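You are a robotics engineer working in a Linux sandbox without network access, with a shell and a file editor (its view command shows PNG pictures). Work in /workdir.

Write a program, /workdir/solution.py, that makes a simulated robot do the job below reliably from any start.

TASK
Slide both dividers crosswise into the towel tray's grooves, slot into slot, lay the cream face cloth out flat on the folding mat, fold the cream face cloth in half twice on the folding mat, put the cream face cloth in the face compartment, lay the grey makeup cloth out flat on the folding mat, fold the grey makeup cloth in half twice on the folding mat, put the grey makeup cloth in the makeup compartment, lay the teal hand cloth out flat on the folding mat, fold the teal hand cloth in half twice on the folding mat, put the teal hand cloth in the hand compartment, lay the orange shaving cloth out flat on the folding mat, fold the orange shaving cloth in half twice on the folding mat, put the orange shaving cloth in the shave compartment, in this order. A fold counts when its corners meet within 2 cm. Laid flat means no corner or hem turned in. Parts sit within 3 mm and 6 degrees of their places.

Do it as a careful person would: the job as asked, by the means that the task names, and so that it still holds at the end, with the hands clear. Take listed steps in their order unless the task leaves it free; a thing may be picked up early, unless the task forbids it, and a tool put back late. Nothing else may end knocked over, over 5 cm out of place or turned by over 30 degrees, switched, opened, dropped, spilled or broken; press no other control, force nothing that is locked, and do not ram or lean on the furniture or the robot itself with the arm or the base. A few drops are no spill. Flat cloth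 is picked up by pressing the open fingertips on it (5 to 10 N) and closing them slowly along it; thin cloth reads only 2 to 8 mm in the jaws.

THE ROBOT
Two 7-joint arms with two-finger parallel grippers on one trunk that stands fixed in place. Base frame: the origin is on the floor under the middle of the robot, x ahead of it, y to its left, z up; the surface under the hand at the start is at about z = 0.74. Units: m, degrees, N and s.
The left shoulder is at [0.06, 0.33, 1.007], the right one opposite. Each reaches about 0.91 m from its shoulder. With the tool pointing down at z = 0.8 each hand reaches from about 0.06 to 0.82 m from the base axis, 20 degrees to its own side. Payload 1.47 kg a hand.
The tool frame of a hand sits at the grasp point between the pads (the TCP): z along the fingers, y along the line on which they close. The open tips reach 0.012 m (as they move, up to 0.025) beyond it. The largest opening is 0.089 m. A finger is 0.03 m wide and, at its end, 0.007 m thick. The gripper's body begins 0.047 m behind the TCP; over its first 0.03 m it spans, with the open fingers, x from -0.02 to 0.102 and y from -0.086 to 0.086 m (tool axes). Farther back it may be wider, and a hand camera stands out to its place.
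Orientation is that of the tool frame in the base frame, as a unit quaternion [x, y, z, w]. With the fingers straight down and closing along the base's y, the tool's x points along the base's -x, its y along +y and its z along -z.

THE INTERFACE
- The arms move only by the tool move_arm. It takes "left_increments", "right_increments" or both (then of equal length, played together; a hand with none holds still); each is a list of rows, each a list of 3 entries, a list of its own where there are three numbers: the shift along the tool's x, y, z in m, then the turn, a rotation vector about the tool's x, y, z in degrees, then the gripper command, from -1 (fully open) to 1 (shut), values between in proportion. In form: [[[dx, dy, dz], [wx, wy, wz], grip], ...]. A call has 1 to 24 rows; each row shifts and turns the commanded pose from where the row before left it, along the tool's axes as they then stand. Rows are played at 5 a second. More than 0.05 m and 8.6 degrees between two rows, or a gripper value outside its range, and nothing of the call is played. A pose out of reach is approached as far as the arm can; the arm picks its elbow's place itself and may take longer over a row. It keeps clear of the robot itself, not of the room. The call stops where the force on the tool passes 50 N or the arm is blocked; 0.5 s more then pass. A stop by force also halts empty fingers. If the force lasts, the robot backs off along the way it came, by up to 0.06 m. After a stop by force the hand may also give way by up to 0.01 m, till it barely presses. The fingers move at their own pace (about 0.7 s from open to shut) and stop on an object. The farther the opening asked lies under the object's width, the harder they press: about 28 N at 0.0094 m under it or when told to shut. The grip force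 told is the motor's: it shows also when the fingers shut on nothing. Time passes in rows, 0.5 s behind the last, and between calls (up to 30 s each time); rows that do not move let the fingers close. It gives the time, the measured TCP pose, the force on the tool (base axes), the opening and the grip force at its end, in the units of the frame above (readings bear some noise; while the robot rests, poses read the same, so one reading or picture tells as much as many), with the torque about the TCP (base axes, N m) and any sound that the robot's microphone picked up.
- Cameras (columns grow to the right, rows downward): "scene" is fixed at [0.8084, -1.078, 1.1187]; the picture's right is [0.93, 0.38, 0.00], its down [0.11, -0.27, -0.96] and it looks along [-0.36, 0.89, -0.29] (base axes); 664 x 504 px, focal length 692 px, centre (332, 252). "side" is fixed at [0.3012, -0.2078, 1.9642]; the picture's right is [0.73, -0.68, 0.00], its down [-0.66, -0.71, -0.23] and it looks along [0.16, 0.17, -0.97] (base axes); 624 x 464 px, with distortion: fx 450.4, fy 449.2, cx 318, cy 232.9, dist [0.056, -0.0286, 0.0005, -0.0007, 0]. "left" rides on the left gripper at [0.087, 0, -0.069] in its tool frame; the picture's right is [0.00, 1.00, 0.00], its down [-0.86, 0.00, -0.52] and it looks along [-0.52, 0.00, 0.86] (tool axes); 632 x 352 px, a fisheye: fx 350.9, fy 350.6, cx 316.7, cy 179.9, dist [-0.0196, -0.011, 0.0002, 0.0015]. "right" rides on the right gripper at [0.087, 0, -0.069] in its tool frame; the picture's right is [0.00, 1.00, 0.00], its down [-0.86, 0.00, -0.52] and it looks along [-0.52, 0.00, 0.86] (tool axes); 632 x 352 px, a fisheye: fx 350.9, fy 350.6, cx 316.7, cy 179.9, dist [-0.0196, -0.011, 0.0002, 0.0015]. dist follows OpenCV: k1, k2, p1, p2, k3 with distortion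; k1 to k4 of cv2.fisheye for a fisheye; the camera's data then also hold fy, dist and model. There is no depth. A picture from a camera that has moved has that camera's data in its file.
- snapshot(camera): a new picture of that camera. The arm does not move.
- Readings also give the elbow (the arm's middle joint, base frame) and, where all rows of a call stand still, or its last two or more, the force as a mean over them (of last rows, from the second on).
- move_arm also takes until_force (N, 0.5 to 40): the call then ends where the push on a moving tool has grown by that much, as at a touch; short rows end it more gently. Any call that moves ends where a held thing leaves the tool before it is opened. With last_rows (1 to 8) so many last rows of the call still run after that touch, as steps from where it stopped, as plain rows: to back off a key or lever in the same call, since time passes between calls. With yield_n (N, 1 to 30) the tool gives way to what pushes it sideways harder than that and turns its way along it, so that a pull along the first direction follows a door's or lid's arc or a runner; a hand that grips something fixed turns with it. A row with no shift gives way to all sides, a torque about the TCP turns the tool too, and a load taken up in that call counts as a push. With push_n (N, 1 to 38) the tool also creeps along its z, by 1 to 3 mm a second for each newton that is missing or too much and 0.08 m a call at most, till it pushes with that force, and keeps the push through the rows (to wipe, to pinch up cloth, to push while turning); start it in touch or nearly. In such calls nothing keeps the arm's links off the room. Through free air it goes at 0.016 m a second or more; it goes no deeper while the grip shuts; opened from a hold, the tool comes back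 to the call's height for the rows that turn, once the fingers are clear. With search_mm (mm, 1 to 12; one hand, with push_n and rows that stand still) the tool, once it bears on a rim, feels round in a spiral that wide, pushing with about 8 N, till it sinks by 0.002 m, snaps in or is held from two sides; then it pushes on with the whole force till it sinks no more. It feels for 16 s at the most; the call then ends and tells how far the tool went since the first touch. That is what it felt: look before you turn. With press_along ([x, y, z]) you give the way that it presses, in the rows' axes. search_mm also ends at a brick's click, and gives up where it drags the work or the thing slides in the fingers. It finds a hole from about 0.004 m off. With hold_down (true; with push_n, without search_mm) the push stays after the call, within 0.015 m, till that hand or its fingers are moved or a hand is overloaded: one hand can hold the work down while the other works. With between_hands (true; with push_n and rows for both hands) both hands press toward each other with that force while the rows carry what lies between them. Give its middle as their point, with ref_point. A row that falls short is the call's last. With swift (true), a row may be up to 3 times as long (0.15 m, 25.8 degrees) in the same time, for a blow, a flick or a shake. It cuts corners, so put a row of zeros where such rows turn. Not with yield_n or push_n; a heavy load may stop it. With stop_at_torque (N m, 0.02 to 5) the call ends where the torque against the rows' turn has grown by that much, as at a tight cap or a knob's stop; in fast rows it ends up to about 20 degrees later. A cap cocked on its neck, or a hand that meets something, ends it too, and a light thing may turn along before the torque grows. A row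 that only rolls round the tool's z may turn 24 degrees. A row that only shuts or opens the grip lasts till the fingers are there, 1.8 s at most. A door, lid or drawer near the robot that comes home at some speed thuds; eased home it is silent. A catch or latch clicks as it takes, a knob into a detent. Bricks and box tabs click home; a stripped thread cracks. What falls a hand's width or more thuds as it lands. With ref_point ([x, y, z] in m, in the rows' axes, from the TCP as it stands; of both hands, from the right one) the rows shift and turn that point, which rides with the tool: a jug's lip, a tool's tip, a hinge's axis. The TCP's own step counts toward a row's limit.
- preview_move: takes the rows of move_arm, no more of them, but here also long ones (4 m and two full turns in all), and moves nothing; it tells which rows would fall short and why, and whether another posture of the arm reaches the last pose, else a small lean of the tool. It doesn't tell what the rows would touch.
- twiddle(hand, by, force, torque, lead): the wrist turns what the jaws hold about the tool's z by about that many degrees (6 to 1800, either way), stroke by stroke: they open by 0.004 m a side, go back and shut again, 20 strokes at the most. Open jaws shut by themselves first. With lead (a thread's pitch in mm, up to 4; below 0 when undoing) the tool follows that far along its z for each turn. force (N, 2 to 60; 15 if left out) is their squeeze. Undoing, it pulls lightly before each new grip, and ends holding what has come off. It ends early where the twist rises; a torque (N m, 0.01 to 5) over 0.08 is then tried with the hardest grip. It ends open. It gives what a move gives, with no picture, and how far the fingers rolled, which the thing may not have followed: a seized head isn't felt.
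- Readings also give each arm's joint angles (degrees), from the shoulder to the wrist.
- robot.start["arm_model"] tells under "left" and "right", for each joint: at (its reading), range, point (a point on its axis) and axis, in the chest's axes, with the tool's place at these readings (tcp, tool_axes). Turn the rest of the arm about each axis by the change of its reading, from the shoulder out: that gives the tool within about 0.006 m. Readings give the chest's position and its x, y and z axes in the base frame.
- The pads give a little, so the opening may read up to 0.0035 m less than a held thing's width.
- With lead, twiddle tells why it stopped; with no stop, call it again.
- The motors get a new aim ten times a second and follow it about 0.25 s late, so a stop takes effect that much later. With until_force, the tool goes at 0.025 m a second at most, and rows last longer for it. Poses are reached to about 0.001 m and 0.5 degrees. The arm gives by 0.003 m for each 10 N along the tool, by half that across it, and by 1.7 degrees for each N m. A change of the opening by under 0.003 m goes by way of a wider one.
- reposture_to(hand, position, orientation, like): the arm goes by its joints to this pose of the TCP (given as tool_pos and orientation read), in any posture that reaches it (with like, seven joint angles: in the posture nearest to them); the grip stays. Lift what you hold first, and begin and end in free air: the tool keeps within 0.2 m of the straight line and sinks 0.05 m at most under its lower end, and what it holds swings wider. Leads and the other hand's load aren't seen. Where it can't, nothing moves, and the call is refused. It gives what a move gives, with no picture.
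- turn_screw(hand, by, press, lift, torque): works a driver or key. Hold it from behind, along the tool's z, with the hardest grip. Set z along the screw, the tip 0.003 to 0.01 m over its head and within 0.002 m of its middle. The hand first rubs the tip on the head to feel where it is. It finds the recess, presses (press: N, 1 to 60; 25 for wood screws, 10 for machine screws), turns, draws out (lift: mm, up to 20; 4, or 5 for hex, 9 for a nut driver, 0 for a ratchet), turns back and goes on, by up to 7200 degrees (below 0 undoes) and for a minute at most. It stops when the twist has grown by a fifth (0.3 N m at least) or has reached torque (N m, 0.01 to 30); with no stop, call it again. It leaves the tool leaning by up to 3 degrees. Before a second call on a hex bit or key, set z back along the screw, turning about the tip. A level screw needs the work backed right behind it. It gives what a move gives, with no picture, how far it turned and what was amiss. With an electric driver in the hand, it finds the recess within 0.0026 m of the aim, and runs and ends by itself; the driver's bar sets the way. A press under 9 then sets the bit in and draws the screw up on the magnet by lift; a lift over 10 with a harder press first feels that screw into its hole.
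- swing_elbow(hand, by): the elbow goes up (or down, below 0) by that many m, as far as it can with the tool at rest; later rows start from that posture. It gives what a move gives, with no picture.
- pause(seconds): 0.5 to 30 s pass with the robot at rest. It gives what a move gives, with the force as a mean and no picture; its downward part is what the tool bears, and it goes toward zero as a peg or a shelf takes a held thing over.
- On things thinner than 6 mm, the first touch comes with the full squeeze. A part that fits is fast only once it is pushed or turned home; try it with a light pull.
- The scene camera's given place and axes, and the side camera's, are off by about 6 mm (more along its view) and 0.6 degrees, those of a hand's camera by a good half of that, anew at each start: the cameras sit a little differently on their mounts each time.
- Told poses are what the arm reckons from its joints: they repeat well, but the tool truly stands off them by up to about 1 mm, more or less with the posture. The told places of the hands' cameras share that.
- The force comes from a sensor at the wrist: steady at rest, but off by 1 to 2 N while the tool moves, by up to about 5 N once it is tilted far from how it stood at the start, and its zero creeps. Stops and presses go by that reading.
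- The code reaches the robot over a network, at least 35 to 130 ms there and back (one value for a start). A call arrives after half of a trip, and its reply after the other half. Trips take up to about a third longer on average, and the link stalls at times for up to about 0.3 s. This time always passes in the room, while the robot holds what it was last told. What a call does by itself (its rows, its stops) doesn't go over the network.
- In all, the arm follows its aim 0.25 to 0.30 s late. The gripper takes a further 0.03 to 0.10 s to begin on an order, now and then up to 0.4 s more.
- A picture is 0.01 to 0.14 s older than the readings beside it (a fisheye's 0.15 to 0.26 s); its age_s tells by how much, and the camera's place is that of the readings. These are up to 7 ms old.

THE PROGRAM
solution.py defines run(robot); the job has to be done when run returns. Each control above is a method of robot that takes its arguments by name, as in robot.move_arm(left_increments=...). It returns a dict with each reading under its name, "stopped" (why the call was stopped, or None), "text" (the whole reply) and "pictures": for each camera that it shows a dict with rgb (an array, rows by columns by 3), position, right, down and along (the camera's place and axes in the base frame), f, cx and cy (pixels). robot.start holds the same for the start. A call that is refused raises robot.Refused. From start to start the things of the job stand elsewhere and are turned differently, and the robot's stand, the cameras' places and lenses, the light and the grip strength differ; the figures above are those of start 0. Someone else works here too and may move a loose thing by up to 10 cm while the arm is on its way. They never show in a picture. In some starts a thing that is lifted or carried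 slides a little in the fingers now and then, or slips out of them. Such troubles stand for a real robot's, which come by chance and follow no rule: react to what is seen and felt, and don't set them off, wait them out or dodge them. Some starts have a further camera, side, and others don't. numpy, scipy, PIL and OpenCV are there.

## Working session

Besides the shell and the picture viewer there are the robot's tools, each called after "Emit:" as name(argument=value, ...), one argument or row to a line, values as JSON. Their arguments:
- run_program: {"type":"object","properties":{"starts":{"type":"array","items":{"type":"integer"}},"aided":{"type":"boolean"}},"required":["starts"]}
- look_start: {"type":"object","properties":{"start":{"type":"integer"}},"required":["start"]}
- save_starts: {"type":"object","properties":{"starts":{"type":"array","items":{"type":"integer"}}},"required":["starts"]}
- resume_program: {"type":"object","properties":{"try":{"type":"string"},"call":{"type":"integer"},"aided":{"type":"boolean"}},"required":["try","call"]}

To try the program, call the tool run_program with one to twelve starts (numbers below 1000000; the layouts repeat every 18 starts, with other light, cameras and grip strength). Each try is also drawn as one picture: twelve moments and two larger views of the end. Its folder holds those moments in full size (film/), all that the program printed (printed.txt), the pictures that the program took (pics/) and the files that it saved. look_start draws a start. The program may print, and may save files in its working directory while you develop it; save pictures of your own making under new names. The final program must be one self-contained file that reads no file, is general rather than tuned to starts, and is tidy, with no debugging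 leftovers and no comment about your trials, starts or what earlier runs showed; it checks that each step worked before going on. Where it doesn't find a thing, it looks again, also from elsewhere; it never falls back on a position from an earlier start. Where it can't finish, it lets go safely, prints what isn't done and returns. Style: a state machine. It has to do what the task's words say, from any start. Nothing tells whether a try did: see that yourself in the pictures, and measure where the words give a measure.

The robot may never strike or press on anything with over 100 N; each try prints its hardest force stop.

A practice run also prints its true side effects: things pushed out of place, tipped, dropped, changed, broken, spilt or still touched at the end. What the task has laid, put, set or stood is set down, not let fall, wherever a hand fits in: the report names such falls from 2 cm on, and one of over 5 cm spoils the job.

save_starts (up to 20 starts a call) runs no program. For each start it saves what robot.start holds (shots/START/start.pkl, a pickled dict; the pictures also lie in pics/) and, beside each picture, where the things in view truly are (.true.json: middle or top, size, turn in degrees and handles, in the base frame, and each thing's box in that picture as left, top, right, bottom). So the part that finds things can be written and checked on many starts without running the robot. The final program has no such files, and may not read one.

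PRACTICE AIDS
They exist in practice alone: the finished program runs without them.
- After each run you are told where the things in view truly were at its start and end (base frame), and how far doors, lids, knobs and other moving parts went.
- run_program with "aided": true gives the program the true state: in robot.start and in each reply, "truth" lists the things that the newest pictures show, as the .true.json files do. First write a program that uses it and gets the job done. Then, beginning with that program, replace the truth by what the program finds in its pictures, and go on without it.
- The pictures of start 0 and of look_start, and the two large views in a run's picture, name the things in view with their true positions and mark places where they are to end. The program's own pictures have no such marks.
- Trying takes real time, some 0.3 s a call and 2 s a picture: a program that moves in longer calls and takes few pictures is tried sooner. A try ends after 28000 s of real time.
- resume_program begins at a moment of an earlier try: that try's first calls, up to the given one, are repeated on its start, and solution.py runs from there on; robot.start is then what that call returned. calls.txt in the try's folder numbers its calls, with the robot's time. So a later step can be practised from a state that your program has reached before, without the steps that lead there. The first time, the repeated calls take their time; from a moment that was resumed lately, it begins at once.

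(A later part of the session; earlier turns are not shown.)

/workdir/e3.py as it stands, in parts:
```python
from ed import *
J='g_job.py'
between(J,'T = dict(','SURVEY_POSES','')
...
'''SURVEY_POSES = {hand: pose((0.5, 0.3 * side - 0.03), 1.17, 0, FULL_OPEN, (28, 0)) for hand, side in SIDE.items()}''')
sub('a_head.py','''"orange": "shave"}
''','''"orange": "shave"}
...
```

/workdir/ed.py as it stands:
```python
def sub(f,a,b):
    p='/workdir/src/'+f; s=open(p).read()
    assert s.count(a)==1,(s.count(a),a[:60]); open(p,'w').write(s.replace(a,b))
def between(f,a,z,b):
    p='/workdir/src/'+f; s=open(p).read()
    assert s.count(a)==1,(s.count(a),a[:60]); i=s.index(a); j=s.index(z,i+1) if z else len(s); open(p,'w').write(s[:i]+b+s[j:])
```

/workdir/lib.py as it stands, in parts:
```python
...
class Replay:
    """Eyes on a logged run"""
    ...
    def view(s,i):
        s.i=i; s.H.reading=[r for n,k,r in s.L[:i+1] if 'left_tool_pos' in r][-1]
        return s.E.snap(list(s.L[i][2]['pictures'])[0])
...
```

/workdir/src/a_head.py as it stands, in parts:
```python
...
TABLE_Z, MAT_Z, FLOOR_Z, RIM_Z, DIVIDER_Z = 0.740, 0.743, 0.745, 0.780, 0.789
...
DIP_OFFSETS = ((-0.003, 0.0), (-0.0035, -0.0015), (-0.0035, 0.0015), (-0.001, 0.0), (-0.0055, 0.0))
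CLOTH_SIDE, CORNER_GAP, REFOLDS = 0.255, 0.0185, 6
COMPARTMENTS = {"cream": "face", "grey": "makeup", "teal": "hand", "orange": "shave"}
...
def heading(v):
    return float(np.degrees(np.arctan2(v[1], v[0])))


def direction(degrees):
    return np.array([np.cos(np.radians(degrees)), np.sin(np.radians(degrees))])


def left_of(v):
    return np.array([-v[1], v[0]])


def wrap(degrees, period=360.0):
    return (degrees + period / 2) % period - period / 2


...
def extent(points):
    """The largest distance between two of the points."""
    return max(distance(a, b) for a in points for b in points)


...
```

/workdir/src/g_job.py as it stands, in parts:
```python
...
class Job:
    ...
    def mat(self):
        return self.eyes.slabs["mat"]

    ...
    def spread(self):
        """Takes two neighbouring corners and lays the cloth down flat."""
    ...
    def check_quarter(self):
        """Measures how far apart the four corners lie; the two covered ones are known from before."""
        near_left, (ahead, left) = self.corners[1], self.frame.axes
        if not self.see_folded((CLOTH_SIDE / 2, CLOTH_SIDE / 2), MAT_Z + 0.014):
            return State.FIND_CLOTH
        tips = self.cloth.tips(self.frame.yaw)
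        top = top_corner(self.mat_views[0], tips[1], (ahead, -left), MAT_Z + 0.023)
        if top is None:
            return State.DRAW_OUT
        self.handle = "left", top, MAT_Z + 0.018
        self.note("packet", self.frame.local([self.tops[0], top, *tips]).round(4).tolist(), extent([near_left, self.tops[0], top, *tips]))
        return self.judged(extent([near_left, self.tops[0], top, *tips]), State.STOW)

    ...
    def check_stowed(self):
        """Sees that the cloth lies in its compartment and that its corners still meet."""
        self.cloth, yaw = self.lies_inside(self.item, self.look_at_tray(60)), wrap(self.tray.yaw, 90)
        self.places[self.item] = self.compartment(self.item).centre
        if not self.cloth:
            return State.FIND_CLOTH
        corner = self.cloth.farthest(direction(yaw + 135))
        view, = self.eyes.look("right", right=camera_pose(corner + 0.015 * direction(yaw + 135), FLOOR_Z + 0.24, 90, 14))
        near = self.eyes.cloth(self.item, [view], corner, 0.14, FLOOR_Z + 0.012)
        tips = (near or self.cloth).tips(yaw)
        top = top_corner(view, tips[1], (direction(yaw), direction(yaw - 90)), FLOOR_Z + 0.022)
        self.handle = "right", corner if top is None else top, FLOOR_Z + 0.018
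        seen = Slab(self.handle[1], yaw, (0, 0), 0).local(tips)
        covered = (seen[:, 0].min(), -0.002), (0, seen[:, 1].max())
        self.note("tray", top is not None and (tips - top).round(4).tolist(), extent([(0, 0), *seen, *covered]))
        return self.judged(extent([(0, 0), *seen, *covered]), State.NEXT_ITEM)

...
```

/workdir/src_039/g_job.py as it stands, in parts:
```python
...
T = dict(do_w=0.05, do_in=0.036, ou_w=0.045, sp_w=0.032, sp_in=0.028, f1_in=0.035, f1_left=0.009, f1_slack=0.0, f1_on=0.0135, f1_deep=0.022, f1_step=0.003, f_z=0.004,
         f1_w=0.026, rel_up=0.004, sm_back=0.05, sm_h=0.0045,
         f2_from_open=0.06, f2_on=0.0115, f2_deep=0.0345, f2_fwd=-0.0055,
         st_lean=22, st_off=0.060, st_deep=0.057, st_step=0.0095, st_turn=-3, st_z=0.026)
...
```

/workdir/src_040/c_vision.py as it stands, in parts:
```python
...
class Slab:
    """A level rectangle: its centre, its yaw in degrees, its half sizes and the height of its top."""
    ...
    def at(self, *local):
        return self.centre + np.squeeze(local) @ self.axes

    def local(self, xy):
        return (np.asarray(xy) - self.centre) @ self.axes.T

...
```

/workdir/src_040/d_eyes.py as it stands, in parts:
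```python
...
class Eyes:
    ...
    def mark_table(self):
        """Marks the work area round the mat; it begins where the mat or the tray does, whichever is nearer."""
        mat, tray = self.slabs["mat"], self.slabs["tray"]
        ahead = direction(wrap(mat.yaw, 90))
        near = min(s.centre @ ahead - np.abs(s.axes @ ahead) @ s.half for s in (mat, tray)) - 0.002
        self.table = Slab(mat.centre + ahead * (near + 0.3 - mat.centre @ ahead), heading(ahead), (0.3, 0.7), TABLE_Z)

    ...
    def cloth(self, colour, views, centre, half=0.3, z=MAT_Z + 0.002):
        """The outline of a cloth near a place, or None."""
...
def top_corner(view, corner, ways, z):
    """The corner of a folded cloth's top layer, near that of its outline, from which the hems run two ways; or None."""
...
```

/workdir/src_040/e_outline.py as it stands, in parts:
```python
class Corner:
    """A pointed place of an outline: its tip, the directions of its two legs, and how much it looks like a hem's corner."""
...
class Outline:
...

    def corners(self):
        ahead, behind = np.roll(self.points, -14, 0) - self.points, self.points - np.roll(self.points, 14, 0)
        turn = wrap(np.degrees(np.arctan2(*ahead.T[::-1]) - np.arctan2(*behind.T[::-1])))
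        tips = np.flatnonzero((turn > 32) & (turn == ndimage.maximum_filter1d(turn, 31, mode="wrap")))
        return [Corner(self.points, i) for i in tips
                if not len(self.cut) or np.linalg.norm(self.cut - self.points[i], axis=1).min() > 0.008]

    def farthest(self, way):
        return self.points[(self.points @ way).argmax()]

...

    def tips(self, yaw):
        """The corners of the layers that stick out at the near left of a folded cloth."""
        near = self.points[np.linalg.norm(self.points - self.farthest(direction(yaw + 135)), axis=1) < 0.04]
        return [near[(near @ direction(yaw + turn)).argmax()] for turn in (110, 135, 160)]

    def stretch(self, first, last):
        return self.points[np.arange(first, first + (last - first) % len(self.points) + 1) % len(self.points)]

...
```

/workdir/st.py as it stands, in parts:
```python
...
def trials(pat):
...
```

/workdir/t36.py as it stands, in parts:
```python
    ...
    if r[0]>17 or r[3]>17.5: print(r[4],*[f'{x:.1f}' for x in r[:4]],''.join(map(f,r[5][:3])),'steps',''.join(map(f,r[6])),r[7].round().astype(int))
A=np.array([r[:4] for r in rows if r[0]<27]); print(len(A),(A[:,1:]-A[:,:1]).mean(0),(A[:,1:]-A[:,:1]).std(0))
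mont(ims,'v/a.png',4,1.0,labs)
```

```bash
cd /workdir; python - <<'E'
from ed import *
between('e_outline.py','    def corners(self):','    def farthest','''    def bends(self, reach, least):
        """The indices where the outline, followed over so many mm each way, turns most, and by at least this angle."""
        ahead, behind = np.roll(self.points, -reach, 0) - self.points, self.points - np.roll(self.points, reach, 0)
        turn = wrap(np.degrees(np.arctan2(*ahead.T[::-1]) - np.arctan2(*behind.T[::-1])))
        return np.flatnonzero((turn > least) & (turn == ndimage.maximum_filter1d(turn, 2 * reach + 1, mode="wrap")))

    def corners(self):
        return [Corner(self.points, i) for i in self.bends(14, 32)
                if not len(self.cut) or np.linalg.norm(self.cut - self.points[i], axis=1).min() > 0.008]

''')
between('e_outline.py','    def tips(self, yaw):','    def stretch','''    def tips(self, yaw):
        """The corners of the layers that stick out at the near left of a folded cloth, the outermost first."""
        outermost, steps = self.farthest(direction(yaw + 135)), self.points[self.bends(3, 22)]
        return [outermost, *steps[np.linalg.norm(steps - outermost, axis=1) < 0.024]]

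''')
sub('g_job.py','top_corner(self.mat_views[0], tips[1],','top_corner(self.mat_views[0], tips[0],')
sub('g_job.py','top_corner(view, tips[1],','top_corner(view, tips[0],')
sub('a_head.py','0.255, 0.0185, 6','0.255, 0.0195, 6')
E
./b.sh x3; cat lib.py; cat > t37.py <<'E'
from st import *
rows=[];RR={}
for pat in sys.argv[1:]:
  for t in trials(pat):
    S=t['S']; o=[1,0,3,2]
    if 'packet' not in S: continue
    if t['run'] not in RR: RR={t['run']:Replay(t['run'])}
    R=RR[t['run']]; R.E.mark_table(); e=S['packet']; i=e['call']; vs=[R.view(i-1),R.view(i)]; mat=R.E.slabs['mat']; c=e['c'][o][:,:2]
    cl=R.E.cloth(t['item'],vs,mat.centre,.2,MAT_Z+.014); tips=cl.tips(0); seen=mat.at(e['seen']); nl=seen[1]
    yaw=heading(seen[0]-seen[2]+left_of(seen[3]-seen[1]))-45; F=Slab(nl,yaw,(0,0),0); l2,top=np.array(e['a'][0][:2])*1e3; tp=F.local(tips)*1e3
    rows.append((extent(c),e['a'][1]*1e3,extent([(0,0),l2,top,*tp]),spread(S['tray']['c']) if 'tray' in S else 0,t['run'][1:3]+t['run'][-2:]+t['item'][:2]+str(i),c-c[0],[l2,top,*tp]))
for r in sorted(rows,key=lambda r:r[0]):
    if r[0]>15.5 or r[2]>17.5: print(r[4],*[f'{x:.1f}' for x in r[:4]],''.join(map(f,r[5][1:])),'seen',''.join(map(f,r[6])))
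A=np.array([r[:3] for r in rows if r[0]<27]); print(len(A),(A[:,1:]-A[:,:1]).mean(0),(A[:,1:]-A[:,:1]).std(0))
E
python t37.py 039 040 041
```

```text
built ok 1678 lines
import glob,pickle,json
exec(''.join(open(f).read() for f in sorted(glob.glob('/workdir/src/[a-z]_*.py'))))
from mont import mont
def truth(s):
    T={}
    for f in glob.glob(f'/workdir/shots/{s%18}/pics/*.true.json'):
        for t in json.load(open(f))['things']: T[t['name']]=t
    return T
def load(r): return pickle.load(open(f'/workdir/runs/{r}/log.pkl','rb'))
def u8(a): return np.nan_to_num(a).clip(0,255).astype(np.uint8)[...,::-1].copy()
np.set_printoptions(precision=3,suppress=True,linewidth=200)
class Replay:
    """Eyes on a logged run"""
    def __init__(s,run):
        s.L=load(run); s.start=s.L[0][2]; s.H=Hands(s); s.E=Eyes(s,s.H)
        try: d=pickle.load(open(f'/workdir/runs/{run}/eyes.pkl','rb')); s.E.white,s.E.mount=d['white'],d['mount']; s.E.slabs={k:Slab(*v) for k,v in d['slabs'].items()}
        except FileNotFoundError: pass
    def snapshot(s,camera): return s.L[s.i][2]
    def view(s,i):
        s.i=i; s.H.reading=[r for n,k,r in s.L[:i+1] if 'left_tool_pos' in r][-1]
        return s.E.snap(list(s.L[i][2]['pictures'])[0])
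    def truth(s,i,name):
        for n,k,r in s.L[i::-1]:
            for t in r.get('truth') or []:
                if name in t['name']: return t
def show(rgb): return u8(rgb*170)
PAL=np.array([[200,200,200],[90,60,40],[40,120,160],[170,240,250],[140,120,120],[130,140,20],[20,90,230],[20,70,90],[0,0,120],[255,0,255],[0,255,0]],np.uint8)
def lab(rgb):
    o=np.zeros(rgb.shape,np.uint8)
    for i,n in enumerate(TONES): o[shows(rgb,n)]=PAL[i]
    return o
def cache(*tags,f='cache.pkl'):
    out=[]
    for o in pickle.load(open('/workdir/'+f,'rb')):
        if o['tag'] in tags:
            vs=[]
            for d in o['views']: v=View.__new__(View); v.__dict__=d; vs.append(v)
            out.append(dict(o,views=vs))
    return out
4051te379 11.4 19.1 19.1 0.0 (6,8)(-2,1)(3,-3) seen (7,11)(-2,-6)(4,8)(7,8)(4,8)(-2,-3)
4169te508 12.6 15.4 18.6 26.4 (-1,10)(-3,5)(-5,-2) seen (-10,11)(-14,-2)(-8,12)(-8,12)(-10,0)(-12,-6)
4067te277 13.0 13.2 17.9 16.8 (1,5)(-8,8)(-7,-5) seen (1,6)(-6,-5)(-7,6)(-5,-6)(-5,-11)(-7,6)
4170te244 13.0 15.9 26.0 18.4 (-3,8)(-9,-2)(-4,-5) seen (-3,10)(-3,-5)(-11,-0)(-13,-14)(-2,6)(-10,0)
4170cr117 13.2 18.5 18.4 17.9 (-1,8)(-7,0)(-3,-5) seen (-1,8)(-6,-10)(-0,3)(-0,3)(-7,-7)
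4168te236 13.4 15.9 17.7 16.3 (-2,12)(-8,0)(-2,-1) seen (-2,10)(-1,-6)(-4,7)(-3,8)(-9,-7)
3943or417 13.6 18.7 18.7 13.6 (0,8)(-10,5)(-4,-5) seen (0,9)(-10,-6)(-10,3)(-10,3)
4169te579 13.6 15.6 19.2 19.7 (0,5)(-4,8)(-8,-5) seen (-0,7)(-9,-6)(-2,8)(-2,8)(-3,-2)(-7,-11)
3944te330 13.6 16.8 25.0 15.7 (2,10)(-6,3)(-2,-3) seen (-1,8)(-6,-6)(-5,-0)(15,7)(2,7)(-6,-1)
4171gr182 13.9 15.8 21.8 15.8 (-1,9)(-3,5)(-8,-3) seen (-1,10)(-8,-5)(-0,8)(5,8)(-0,8)(-6,-11)
4061cr114 13.9 15.9 28.8 18.6 (5,8)(0,3)(-2,-4) seen (4,13)(-4,-1)(4,10)(22,11)(19,10)(5,11)(-1,4)
4172gr300 13.9 16.1 21.9 22.8 (1,6)(-5,2)(-4,-7) seen (0,7)(-5,-8)(-5,-1)(-5,-8)(-4,-14)(3,3)(-5,-1)
4058te287 14.0 18.1 17.6 17.7 (-1,8)(-9,1)(-2,-6) seen (1,10)(-7,-6)(-6,2)(1,9)(-6,2)
4173or392 14.3 18.2 18.7 18.0 (-3,7)(-10,3)(-6,-7) seen (-4,10)(-8,-8)(-9,1)(4,6)(-1,5)(-10,0)
4058gr224 14.3 18.9 18.9 15.8 (-2,9)(-9,1)(-5,-5) seen (-3,12)(-9,-6)(-1,9)(-1,9)(-8,-1)
4168gr175 14.6 18.1 18.1 15.2 (0,8)(-9,0)(-4,-6) seen (-0,10)(-8,-6)(2,7)(2,7)(-7,-3)
3945or452 14.8 15.1 21.4 13.3 (1,9)(-12,5)(-6,-4) seen (-4,10)(-13,-2)(-12,5)(5,10)(-12,5)
4173gr270 14.9 17.9 17.9 15.3 (-5,7)(-12,2)(-10,-7) seen (-4,10)(-10,-7)(-10,1)(-1,6)(-10,1)
4051or529 15.0 20.5 20.6 0.0 (-2,9)(-6,2)(-2,-6) seen (-3,12)(-4,-8)(1,9)(1,9)(-4,-2)
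4061or553 15.7 18.0 24.1 17.1 (0,7)(-9,2)(-7,-7) seen (-1,8)(-9,-5)(-9,3)(11,8)(-0,9)(-9,3)
4051te455 15.7 17.1 22.4 15.6 (3,8)(-6,5)(8,-2) seen (4,12)(10,-4)(-5,1)(17,6)(8,4)(-5,1)
4067gr212 15.8 18.9 21.9 17.7 (5,9)(-5,5)(-4,-4) seen (6,9)(-7,-3)(-6,4)(12,9)(6,9)(-6,4)
4169cr274 15.8 23.1 24.1 0.0 (0,8)(-2,6)(-9,-5) seen (1,12)(-8,-5)(1,3)(1,3)(-7,-11)
3947cr114 15.8 17.7 26.9 16.4 (9,11)(-1,6)(0,-2) seen (6,10)(-3,-3)(-2,3)(21,8)(8,9)(-2,3)
4172te364 15.8 16.3 15.4 15.3 (4,6)(-5,-2)(-5,-7) seen (1,7)(-4,-6)(4,6)(5,7)(-4,-4)
4051te325 16.1 19.5 19.6 0.0 (1,9)(-6,1)(-1,-7) seen (0,11)(-4,-8)(4,9)(4,9)(-3,-1)
4061gr363 16.3 18.9 19.1 19.9 (-1,10)(-10,-3)(-4,-6) seen (-1,13)(-4,-4)(0,11)(0,11)(-1,0)(-4,-3)(-10,-4)
4169gr397 16.3 16.7 19.7 15.5 (-8,8)(-9,1)(-11,-8) seen (-6,8)(-9,-7)(-3,7)(-3,7)(-4,-3)(-3,-6)(-7,-12)
3947or291 16.4 20.1 19.3 0.0 (2,10)(0,7)(-8,-3) seen (-0,11)(-9,-3)(0,5)(6,7)(-0,4)(-6,-8)
4172gr244 16.5 15.4 19.1 20.2 (-1,7)(-2,11)(-6,-5) seen (-2,6)(-7,-4)(-1,8)(-1,8)(-2,-4)(-5,-10)
4058gr184 16.5 20.4 19.9 0.0 (1,11)(-8,-1)(-3,-5) seen (2,13)(-7,-5)(3,12)(3,12)(-6,-1)
4168or300 17.0 18.4 23.7 20.2 (-2,8)(-6,4)(-10,-7) seen (-4,10)(-11,-7)(-1,6)(-1,5)(-5,-1)(-10,-13)
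4170or555 17.0 18.3 17.9 16.1 (-1,7)(-8,0)(-2,-10) seen (1,8)(0,-10)(-7,-2)(1,6)(-6,-1)
4169te659 17.5 19.7 19.4 0.0 (0,10)(-6,2)(-9,-5) seen (0,10)(-10,-2)(3,8)(4,9)(-1,-1)(-7,-7)
4169cr227 17.9 18.8 23.5 0.0 (-4,7)(-6,6)(-12,-9) seen (-4,10)(-13,-6)(-5,6)(-5,6)(-11,-12)
4172gr189 18.0 24.5 23.8 0.0 (0,7)(-3,1)(-10,-8) seen (-2,5)(-12,-8)(-1,6)(-1,6)(-4,-3)(-11,-16)
4170te377 18.0 22.0 22.0 0.0 (-3,11)(-9,-1)(-2,-7) seen (-5,11)(-10,-10)(-7,6)(-2,7)(-7,6)(-11,-1)
4060or453 18.7 17.3 17.0 25.8 (-16,9)(-18,5)(-12,-8) seen (-16,6)(-8,-8)(-15,4)(-9,5)(-15,4)
4171or498 19.4 23.0 22.1 0.0 (0,8)(3,11)(-8,-5) seen (-1,11)(-9,-4)(0,5)(5,8)(-0,5)(-0,-2)(-6,-10)
4051cr112 20.1 26.2 26.2 0.0 (-4,3)(-16,-5)(-6,-17) seen (-2,8)(-3,-18)(-14,-7)(-1,1)(-14,-7)
3942gr251 20.6 24.8 24.0 0.0 (1,11)(-11,-1)(-4,-9) seen (-0,11)(-10,-10)(1,11)(1,11)(1,3)(-10,-2)
4171or550 21.0 24.0 23.7 0.0 (-8,8)(-10,-7)(-7,-13) seen (-6,8)(-7,-16)(-5,6)(-5,6)
3944te274 21.5 23.2 20.5 0.0 (9,14)(-1,2)(1,-6) seen (4,9)(-5,-8)(5,10)(5,10)(-5,-2)
3945or341 24.2 19.3 23.2 0.0 (-12,5)(-14,4)(-21,-12) seen (-5,14)(-13,-4)(-6,10)(-6,10)(-11,-9)
4169cr175 25.5 28.3 29.3 0.0 (1,10)(-9,4)(-16,-9) seen (-0,11)(-16,-8)(-7,3)(5,7)(-7,3)(-8,-6)(-14,-15)
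99 [2.331 3.272] [1.926 3.025]
```

```bash
cd /workdir; python - <<'E'
s=open('t37.py').read()
s=s.replace("extent([(0,0),l2,top,*tp]),","extent([(0,0),l2,top,tp[0]]),extent([(0,0),l2,top,*t1]),").replace("    rows.append","    t1=F.local(R.E.cloth(t['item'],vs[:1],nl,.14,MAT_Z+.012).tips(0))*1e3\n    rows.append").replace("r[4],*[f'{x:.1f}' for x in r[:4]]","r[5],*[f'{x:.1f}' for x in r[:5]]").replace("r[5][1:]","r[6][1:]").replace("map(f,r[6]))","map(f,r[7]))").replace("[l2,top,*tp]","[l2,top,*t1]").replace("r[:3] for","r[:4] for")
open('t37.py','w').write(s)
E
python t37.py 039 040 041
```

```text
4051te379 11.4 19.1 19.1 19.1 0.0 (6,8)(-2,1)(3,-3) seen (7,11)(-2,-6)(4,8)(7,7)(4,8)(-2,-5)
4170cr117 13.2 18.5 18.4 18.4 17.9 (-1,8)(-7,0)(-3,-5) seen (-1,8)(-6,-10)(-1,2)(-1,2)(-7,-7)
3943or417 13.6 18.7 18.7 18.7 13.6 (0,8)(-10,5)(-4,-5) seen (0,9)(-10,-6)(-10,4)(-10,4)
4058te287 14.0 18.1 17.6 17.6 17.7 (-1,8)(-9,1)(-2,-6) seen (1,10)(-7,-6)(1,9)(1,9)(-7,1)
4173or392 14.3 18.2 18.2 18.7 18.0 (-3,7)(-10,3)(-6,-7) seen (-4,10)(-8,-8)(-9,1)(4,6)(-1,6)(-9,1)
4058gr224 14.3 18.9 18.9 18.9 15.8 (-2,9)(-9,1)(-5,-5) seen (-3,12)(-9,-6)(-1,9)(-1,9)(-7,-1)
4168gr175 14.6 18.1 18.1 18.1 15.2 (0,8)(-9,0)(-4,-6) seen (-0,10)(-8,-6)(2,7)(2,7)(1,0)(-7,-3)
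4173gr270 14.9 17.9 17.9 17.9 15.3 (-5,7)(-12,2)(-10,-7) seen (-4,10)(-10,-7)(-9,1)(-1,6)(-9,1)
4051or529 15.0 20.5 20.6 20.6 0.0 (-2,9)(-6,2)(-2,-6) seen (-3,12)(-4,-8)(1,9)(1,9)(-3,-1)
4061or553 15.7 18.0 15.6 25.1 17.1 (0,7)(-9,2)(-7,-7) seen (-1,8)(-9,-5)(-11,2)(12,8)(-1,8)(-11,2)
4051te455 15.7 17.1 17.1 22.8 15.6 (3,8)(-6,5)(8,-2) seen (4,12)(10,-4)(-5,1)(17,6)(-5,1)
4067gr212 15.8 18.9 17.1 17.3 17.7 (5,9)(-5,5)(-4,-4) seen (6,9)(-7,-3)(-6,4)(8,7)(-6,4)
4169cr274 15.8 23.1 19.4 24.8 0.0 (0,8)(-2,6)(-9,-5) seen (1,12)(-8,-5)(0,3)(0,3)(-7,-12)
3947cr114 15.8 17.7 15.4 16.0 16.4 (9,11)(-1,6)(0,-2) seen (6,10)(-3,-3)(-2,3)(8,9)(-2,2)
4172te364 15.8 16.3 14.5 14.7 15.3 (4,6)(-5,-2)(-5,-7) seen (1,7)(-4,-6)(4,6)(4,6)(-4,-5)
4051te325 16.1 19.5 19.6 19.6 0.0 (1,9)(-6,1)(-1,-7) seen (0,11)(-4,-8)(3,8)(3,9)(-4,-2)
4061gr363 16.3 18.9 17.3 18.9 19.9 (-1,10)(-10,-3)(-4,-6) seen (-1,13)(-4,-4)(-0,11)(-0,11)(-1,-0)(-3,-3)(-10,-4)
4169gr397 16.3 16.7 15.2 20.2 15.5 (-8,8)(-9,1)(-11,-8) seen (-6,8)(-9,-7)(-3,7)(-3,7)(-4,-3)(-3,-8)(-8,-12)
3947or291 16.4 20.1 16.0 20.0 0.0 (2,10)(0,7)(-8,-3) seen (-0,11)(-9,-3)(0,5)(-0,4)(-7,-8)
4172gr244 16.5 15.4 13.0 19.7 20.2 (-1,7)(-2,11)(-6,-5) seen (-2,6)(-7,-4)(-1,8)(-1,8)(-2,-6)(-6,-11)
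4058gr184 16.5 20.4 19.9 19.9 0.0 (1,11)(-8,-1)(-3,-5) seen (2,13)(-7,-5)(3,12)(3,12)(-7,-2)
4168or300 17.0 18.4 18.3 23.5 20.2 (-2,8)(-6,4)(-10,-7) seen (-4,10)(-11,-7)(-1,6)(-2,5)(-6,-1)(-10,-13)
4170or555 17.0 18.3 17.9 17.9 16.1 (-1,7)(-8,0)(-2,-10) seen (1,8)(0,-10)(-7,-2)(1,5)(-7,-2)
4169te659 17.5 19.7 16.0 19.3 0.0 (0,10)(-6,2)(-9,-5) seen (0,10)(-10,-2)(3,9)(3,9)(-2,-1)(-8,-8)
4169cr227 17.9 18.8 18.9 24.1 0.0 (-4,7)(-6,6)(-12,-9) seen (-4,10)(-13,-6)(-5,6)(-5,6)(-12,-13)
4172gr189 18.0 24.5 17.3 30.2 0.0 (0,7)(-3,1)(-10,-8) seen (-2,5)(-12,-8)(-1,5)(10,6)(-1,5)(-4,-3)(-11,-15)
4170te377 18.0 22.0 22.0 22.0 0.0 (-3,11)(-9,-1)(-2,-7) seen (-5,11)(-10,-10)(-7,5)(-2,7)(-7,5)(-11,-2)
4060or453 18.7 17.3 17.0 17.0 25.8 (-16,9)(-18,5)(-12,-8) seen (-16,6)(-8,-8)(-16,5)(-10,5)(-16,4)
4171or498 19.4 23.0 16.6 22.1 0.0 (0,8)(3,11)(-8,-5) seen (-1,11)(-9,-4)(1,6)(5,8)(0,5)(0,-4)(-6,-10)
4051cr112 20.1 26.2 26.2 26.2 0.0 (-4,3)(-16,-5)(-6,-17) seen (-2,8)(-3,-18)(-14,-8)(-1,2)(-14,-8)
3942gr251 20.6 24.8 24.0 24.3 0.0 (1,11)(-11,-1)(-4,-9) seen (-0,11)(-10,-10)(2,11)(2,11)(1,2)(-11,-3)
4171or550 21.0 24.0 23.7 23.7 0.0 (-8,8)(-10,-7)(-7,-13) seen (-6,8)(-7,-16)(-5,6)(-5,6)(-8,-11)
3944te274 21.5 23.2 20.5 21.2 0.0 (9,14)(-1,2)(1,-6) seen (4,9)(-5,-8)(5,11)(5,11)(-5,-2)
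3945or341 24.2 19.3 19.5 24.5 0.0 (-12,5)(-14,4)(-21,-12) seen (-5,14)(-13,-4)(-6,10)(-6,10)(-12,-10)
4169cr175 25.5 28.3 24.9 30.3 0.0 (1,10)(-9,4)(-16,-9) seen (-0,11)(-16,-8)(-8,2)(3,7)(-8,2)(-7,-9)(-15,-15)
99 [2.331 1.589 3.252] [1.926 2.079 2.881]
```

```bash
cd /workdir; python - <<'E'
from ed import *
between('e_outline.py','    def tips(self, yaw):','    def stretch','''    def tips(self, yaw):
        """The corners of the layers that stick out at the near left of a folded cloth, the outermost first."""
        near = self.points[np.linalg.norm(self.points - self.farthest(direction(yaw + 135)), axis=1) < 0.04]
        return [near[(near @ direction(yaw + turn)).argmax()] for turn in (135, 110, 160)]

    def steps(self, yaw):
        """The same, with every small step that a layer's corner makes in an outline seen from straight above."""
        outermost, steps = self.farthest(direction(yaw + 135)), self.points[self.bends(3, 22)]
        return [outermost, *steps[np.linalg.norm(steps - outermost, axis=1) < 0.023]]

''')
sub('g_job.py','tips = (near or self.cloth).tips(yaw)','tips = (near or self.cloth).steps(yaw)')
E
./b.sh x3; cat > t38.py <<'E'
from st import *
A=[];B=[]
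for pat in sys.argv[1:]:
  for t in trials(pat):
    S=t['S']; o=[1,0,3,2]
    if 'f2' in S: c=S['f2']['c'][o][:,:2]; B.append(c-c[0])
    if 'tray' in S: c=S['tray']['c'][o][:,:2]; A.append(c-c[0])
A=np.array([a for a in A if extent(a)<35]);B=np.array([a for a in B if extent(a)<35])
for X in (B,A):
    print(len(X),'mean',X.mean(0)[1:].round(1).tolist(),'sd',X.std(0)[1:].round(1).tolist())
    for b in (-2,0,1,2,3): print(b,*[f"{a}:{np.mean(e):.1f}/{np.mean(e>=18.5):.2f}/{np.mean(e>=20):.2f}" for a in (-4,-2,0,2,4) for e in [np.array([extent(c+[[0,0],[0,0],[a,b],[a,b]]) for c in X])]])
    print('lead',*[f"{a}:{np.mean(e):.1f}/{np.mean(e>=18.5):.2f}/{np.mean(e>=20):.2f}" for a in (-2,-1,0,1,2) for e in [np.array([extent(c+[[0,0],[0,a],[0,-a],[0,0]]) for c in X])]])
E
python t38.py 041; python t38.py 039 040; ./tr.sh 041_start3169 '' 170 | head -40
```

```text
built ok 1683 lines
40 mean [[-1.8, 7.9], [-6.7, 2.8], [-6.1, -5.6]] sd [[2.4, 1.6], [3.0, 3.7], [3.1, 2.4]]
-2 -4:17.9/0.30/0.17 -2:17.1/0.30/0.15 0:16.5/0.23/0.07 2:16.2/0.17/0.07 4:16.1/0.12/0.07
0 -4:16.3/0.17/0.07 -2:15.5/0.15/0.05 0:14.9/0.07/0.05 2:14.5/0.07/0.05 4:14.4/0.10/0.05
1 -4:15.7/0.15/0.05 -2:14.7/0.07/0.05 0:14.1/0.07/0.05 2:13.7/0.07/0.05 4:13.6/0.07/0.05
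2 -4:15.2/0.10/0.03 -2:14.1/0.07/0.03 0:13.4/0.07/0.03 2:13.0/0.07/0.03 4:12.9/0.07/0.03
3 -4:15.0/0.05/0.03 -2:13.7/0.05/0.03 0:12.8/0.05/0.03 2:12.4/0.05/0.03 4:12.3/0.07/0.03
lead -2:13.8/0.07/0.05 -1:14.2/0.07/0.07 0:14.9/0.07/0.05 1:15.6/0.15/0.05 2:16.5/0.20/0.07
32 mean [[1.5, 10.8], [2.6, 9.5], [0.7, -3.2]] sd [[2.2, 2.7], [5.4, 3.9], [5.6, 3.7]]
-2 -4:18.3/0.50/0.19 -2:18.1/0.38/0.22 0:18.0/0.31/0.25 2:18.1/0.34/0.25 4:18.4/0.38/0.25
0 -4:17.2/0.25/0.16 -2:17.0/0.25/0.16 0:16.9/0.22/0.16 2:17.1/0.28/0.16 4:17.4/0.28/0.19
1 -4:16.8/0.25/0.16 -2:16.6/0.19/0.12 0:16.6/0.22/0.12 2:16.7/0.25/0.12 4:17.1/0.25/0.19
2 -4:16.5/0.19/0.12 -2:16.3/0.22/0.12 0:16.3/0.22/0.12 2:16.5/0.22/0.19 4:16.9/0.22/0.19
3 -4:16.4/0.22/0.12 -2:16.2/0.22/0.12 0:16.2/0.22/0.19 2:16.4/0.22/0.19 4:16.8/0.25/0.19
lead -2:16.9/0.28/0.16 -1:16.7/0.22/0.16 0:16.9/0.22/0.16 1:17.2/0.28/0.16 2:17.7/0.25/0.22
59 mean [[0.5, 8.7], [-7.2, 3.9], [-3.0, -4.0]] sd [[4.3, 2.0], [3.9, 3.1], [4.3, 2.9]]
-2 -4:17.3/0.22/0.10 -2:16.3/0.17/0.08 0:15.7/0.08/0.07 2:15.3/0.08/0.07 4:15.3/0.08/0.08
0 -4:16.1/0.10/0.08 -2:15.0/0.08/0.08 0:14.2/0.08/0.07 2:13.8/0.07/0.07 4:13.7/0.08/0.07
1 -4:15.7/0.08/0.08 -2:14.4/0.08/0.07 0:13.6/0.08/0.03 2:13.2/0.07/0.02 4:13.0/0.07/0.02
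2 -4:15.5/0.08/0.08 -2:14.1/0.07/0.05 0:13.1/0.07/0.02 2:12.7/0.03/0.02 4:12.5/0.02/0.00
3 -4:15.4/0.08/0.07 -2:14.0/0.05/0.03 0:12.9/0.05/0.02 2:12.3/0.02/0.02 4:12.1/0.02/0.00
lead -2:13.4/0.07/0.02 -1:13.7/0.08/0.03 0:14.2/0.08/0.07 1:14.9/0.08/0.07 2:15.8/0.10/0.07
48 mean [[2.7, 11.0], [1.1, 10.3], [1.6, -1.8]] sd [[5.4, 2.7], [6.8, 3.7], [7.2, 4.2]]
-2 -4:17.4/0.31/0.21 -2:17.0/0.27/0.17 0:16.8/0.21/0.15 2:16.9/0.21/0.12 4:17.2/0.21/0.17
0 -4:16.6/0.23/0.15 -2:16.3/0.19/0.10 0:16.1/0.17/0.06 2:16.1/0.15/0.06 4:16.4/0.19/0.10
1 -4:16.6/0.17/0.12 -2:16.2/0.17/0.08 0:16.0/0.12/0.06 2:16.0/0.12/0.06 4:16.3/0.17/0.12
2 -4:16.6/0.21/0.08 -2:16.3/0.15/0.10 0:16.1/0.17/0.06 2:16.2/0.17/0.10 4:16.6/0.17/0.15
3 -4:16.8/0.21/0.10 -2:16.5/0.17/0.10 0:16.4/0.21/0.08 2:16.5/0.19/0.12 4:16.9/0.19/0.17
lead -2:16.4/0.19/0.06 -1:16.1/0.15/0.06 0:16.1/0.17/0.06 1:16.4/0.21/0.08 2:17.1/0.25/0.15
== 041_start3169
@17 t=24 short SURVEY -> TAKE_DIVIDER [215.5 -29.5 -1.5] yaw-90.0 tilt0
 . cal (([0.9, 0.8]), -0.04) (([0.6, 0.5]), -0.01)
@26 t=42 short TAKE_DIVIDER -> INSERT_DIVIDER [217.5 -29.5 75.5] yaw-90.0 tilt0
 . dip True [-0.23 0.04 -0.05] | [ 2.5 0.5 36.5] yaw-90.0 tilt1
@29 t=49 short INSERT_DIVIDER -> REGRIP_DIVIDER [ 2.5 0.5 36.5] yaw-90.0 tilt1
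#32 move t=56.2 w=3 r=12 R[0.3936,0.1311,0.8622] F[0.0,-0.6,-1.9] w0.0 g21.5 stopped in row 12 (right hand): the held thing left the tool; the commanded pose is now th {'
@32 t=56 short REGRIP_DIVIDER -> RECOVER [-20.5 255.5 23.5] yaw-89.0 tilt9
@32 t=56 short RECOVER -> TAKE_DIVIDER [-20.5 255.5 23.5] yaw-89.0 tilt9
@49 t=81 short TAKE_DIVIDER -> REGRIP_DIVIDER [-18.5 255.5 99.5] yaw-89.0 tilt9
@53 t=90 short REGRIP_DIVIDER -> TAKE_DIVIDER [-33.5 432.5 -2.5] yaw-90.0 tilt0
@63 t=107 short TAKE_DIVIDER -> INSERT_DIVIDER [-33.5 431.5 74.5] yaw-90.0 tilt0
#64 move t=110.7 w=4 l=22 r=22 L[0.3987,0.3614,1.0322] F[0.4,-2.9,-0.6] w0.0888 g0.0 R[0.4308,-0.2913,0.8635] F[0.2,1.1,-0.2] w0.0 g22.6 stopped in row 16 (right hand): t
@64 t=111 short INSERT_DIVIDER -> RECOVER [ 1.5 30.5 19.5] yaw-90.0 tilt7
@64 t=111 short RECOVER -> TAKE_DIVIDER [ 1.5 30.5 19.5] yaw-90.0 tilt7
@75 t=126 short TAKE_DIVIDER -> REGRIP_DIVIDER [ 2.5 30.5 95.5] yaw-90.0 tilt7
@80 t=139 short REGRIP_DIVIDER -> TAKE_DIVIDER [-34.5 420.5 -2.5] yaw-90.0 tilt0
@90 t=157 short TAKE_DIVIDER -> INSERT_DIVIDER [-33.5 420.5 73.5] yaw-90.0 tilt0
 . dip True [ 0.01 0.05 -0.04] | [ 0.5 -0.5 34.5] yaw-90.0 tilt5
 . level [-0.6 1.4 -0.8] [ 0.03 -0.01 0.02] | [ 0.5 -1.5 18.5] yaw-90.0 tilt0
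 . down 0.002 [-0.3 -0.3 0. ] | [ 0.5 -0.5 -0.5] yaw-90.0 tilt0
@96 t=176 short INSERT_DIVIDER -> SEAT_DIVIDER [ 0.5 -0.5 -0.5] yaw-90.0 tilt0
 . seat [0.0005 0.0007] | [ 0.5 -0.5 -0.5] yaw-90.0 tilt0
 . sits [0.2961 0.2679] [0 0] | [ 0.5 -0.5 -0.5] yaw-90.0 tilt0
@102 t=192 short SEAT_DIVIDER -> NEXT_ITEM [ 0.5 -0.5 -0.5] yaw-90.0 tilt0
@102 t=192 short NEXT_ITEM -> TAKE_DIVIDER [ 0.5 -0.5 -0.5] yaw-90.0 tilt0
@111 t=205 long TAKE_DIVIDER -> INSERT_DIVIDER [256.5 -24.5 75.5] yaw-90.0 tilt0
 . dip True [-0.02 0.04 -0.02] | [ 2.5 -0.5 36.5] yaw0.0 tilt4
 . level [-2. -1.1 0.5] [-0.04 -0.02 0.03] | [ 0.5 0.5 21.5] yaw0.0 tilt1
 . down 0.0007 [-0.9 -0.8 4.9] | [ 0.5 1.5 -0.5] yaw0.0 tilt0
@117 t=222 long INSERT_DIVIDER -> SEAT_DIVIDER [ 0.5 0.5 -0.5] yaw0.0 tilt0
 . seat [0.0008 0.0007] | [ 0.5 0.5 -0.5] yaw0.0 tilt0
 . sits [0.2797 0.1401] [1 1] | [ 0.5 0.5 -0.5] yaw0.0 tilt0
@123 t=237 long SEAT_DIVIDER -> NEXT_ITEM [ 0.5 0.5 -0.5] yaw0.0 tilt0
@123 t=237 long NEXT_ITEM -> CLEAR_MAT [ 0.5 0.5 -0.5] yaw0.0 tilt0
@126 t=239 cream CLEAR_MAT -> FIND_CLOTH [[-124,263,0],[-39,282,0],[35,272,7],[-98,439,6]] open0.37 top50 d[75,87,159,168,178,213]
@128 t=244 cream FIND_CLOTH -> DRAW_OUT [[-124,263,0],[-39,282,0],[35,272,7],[-98,439,6]] open0.37 top50 d[75,87,159,168,178,213]
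 . corner left [0.2694 0.5398] 0.87 [0. 0.] | [[-124,263,0],[-39,282,0],[35,272,7],[-98,439,6]] open0.37 top50 d[75,87,159,168,178,213]
 . pinch 0.004 | 
@133 t=260 cream DRAW_OUT -> OPEN_UP [[22,78,15],[2,-84,12],[38,52,3],[4,267,42]] open0.51 top42 d[33,141,163,192,221,352]
```

```bash
cd /workdir; grep -E "(short|long) RECOVER" runs/*/trace.txt | cut -c1-150; ls runs | wc -l; grep -l "long SEAT_DIVIDER -> NEXT" runs/*/trace.txt | wc -l; grep -E "^#(2[6-9]|3[0-3]|6[1-5]) " runs/041_start3169/trace.txt | cut -c1-330
```

```text
runs/024_start3107/trace.txt:@27 t=43 short RECOVER -> TAKE_DIVIDER [215.5 -27.5  -1.5] yaw-90.0 tilt0 trayyaw-90.0
runs/024_start3107/trace.txt:@58 t=94 long RECOVER -> TAKE_DIVIDER [256.5 -20.5  -1.5] yaw-90.0 tilt0 trayyaw-90.0
runs/024_start3108/trace.txt:@68 t=125 long RECOVER -> TAKE_DIVIDER [-148.5  381.5   -2.5] yaw0.0 tilt0 trayyaw-90.0
runs/024_start3109/trace.txt:@34 t=59 short RECOVER -> TAKE_DIVIDER [-134.5  317.5   18.5] yaw-90.0 tilt7 trayyaw-90.0
runs/024_start3109/trace.txt:@119 t=250 short RECOVER -> TAKE_DIVIDER [-56.5 239.5  24.5] yaw90.0 tilt9 trayyaw-90.0
runs/028_start3120/trace.txt:@48 t=77 long RECOVER -> TAKE_DIVIDER [256.5 -20.5  -1.5] yaw-90.0 tilt0 trayyaw-90.0
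runs/037_start3109/trace.txt:@0 t=59 short RECOVER -> TAKE_DIVIDER [-134.5  317.5   18.5] yaw-90.0 tilt7 trayyaw-90.0
runs/041_start3169/trace.txt:@32 t=56 short RECOVER -> TAKE_DIVIDER [-20.5 255.5  23.5] yaw-89.0 tilt9 trayyaw-90.0
runs/041_start3169/trace.txt:@64 t=111 short RECOVER -> TAKE_DIVIDER [ 1.5 30.5 19.5] yaw-90.0 tilt7 trayyaw-90.0
120
24
#26 move t=42.1 w=2 r=5 R[0.6463,-0.3208,0.8687] F[0.2,0.1,-0.8] w0.0048 g26.5  
#27 move t=43.9 w=2 l=6 r=6 L[0.4301,0.0148,1.011] F[-0.3,-0.1,-0.2] w0.0888 g0.0 R[0.4306,-0.2919,0.8619] F[0.0,-0.1,-0.5] w0.0048 g26.5  
#28 snap t=43.9 w=1 camera=left  
#29 move t=49.2 w=5 r=22 until_force=7 R[0.431,-0.2922,0.8293] F[-0.2,-0.1,0.8] w0.0048 g26.7  
#30 move t=50.5 w=2 r=3 R[0.4305,-0.2924,0.8696] F[-0.2,0.1,-0.6] w0.0048 g26.3  
#31 move t=53.2 w=3 l=10 swift=True L[0.384,0.521,1.0426] F[0.0,0.1,-0.1] w0.0888 g0.2  
#32 move t=56.2 w=3 r=12 R[0.3936,0.1311,0.8622] F[0.0,-0.6,-1.9] w0.0 g21.5 stopped in row 12 (right hand): the held thing left the tool; the commanded pose is now th {'stopped in row 12 (right hand)': 'the held thing left the tool; the commanded pose is now the measured one'}
#33 move t=59.1 w=2 l=11 r=11 swift=True L[0.4302,0.0141,1.0115] F[-0.1,0.2,-0.3] w0.0888 g0.0 R[0.4294,-0.2646,1.0519] F[0.2,-0.1,-0.2] w0.0883 g0.1  
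#61 move t=103.9 w=2 r=13 until_force=5 R[0.397,0.1409,0.7923] F[0.2,0.0,0.2] w0.0189 g0.0  
#62 move t=105.4 w=1 r=2 R[0.3968,0.1409,0.7924] F[0.2,0.1,0.1] w0.0048 g26.5  
#63 move t=107.1 w=2 r=5 R[0.3967,0.1404,0.8693] F[-0.1,-0.4,-0.8] w0.0048 g26.8  
#64 move t=110.7 w=4 l=22 r=22 L[0.3987,0.3614,1.0322] F[0.4,-2.9,-0.6] w0.0888 g0.0 R[0.4308,-0.2913,0.8635] F[0.2,1.1,-0.2] w0.0 g22.6 stopped in row 16 (right hand): the held thing left the tool; the commanded pose is now th {'stopped in row 16 (right hand)': 'the held thing left the tool; the commanded pose is now the measur
#65 move t=113.2 w=2 l=9 r=9 swift=True L[0.4307,0.0193,1.009] F[0.1,-0.1,-0.3] w0.0888 g0.1 R[0.4303,-0.2643,1.0507] F[0.1,0.1,-0.1] w0.0888 g0.1  
```

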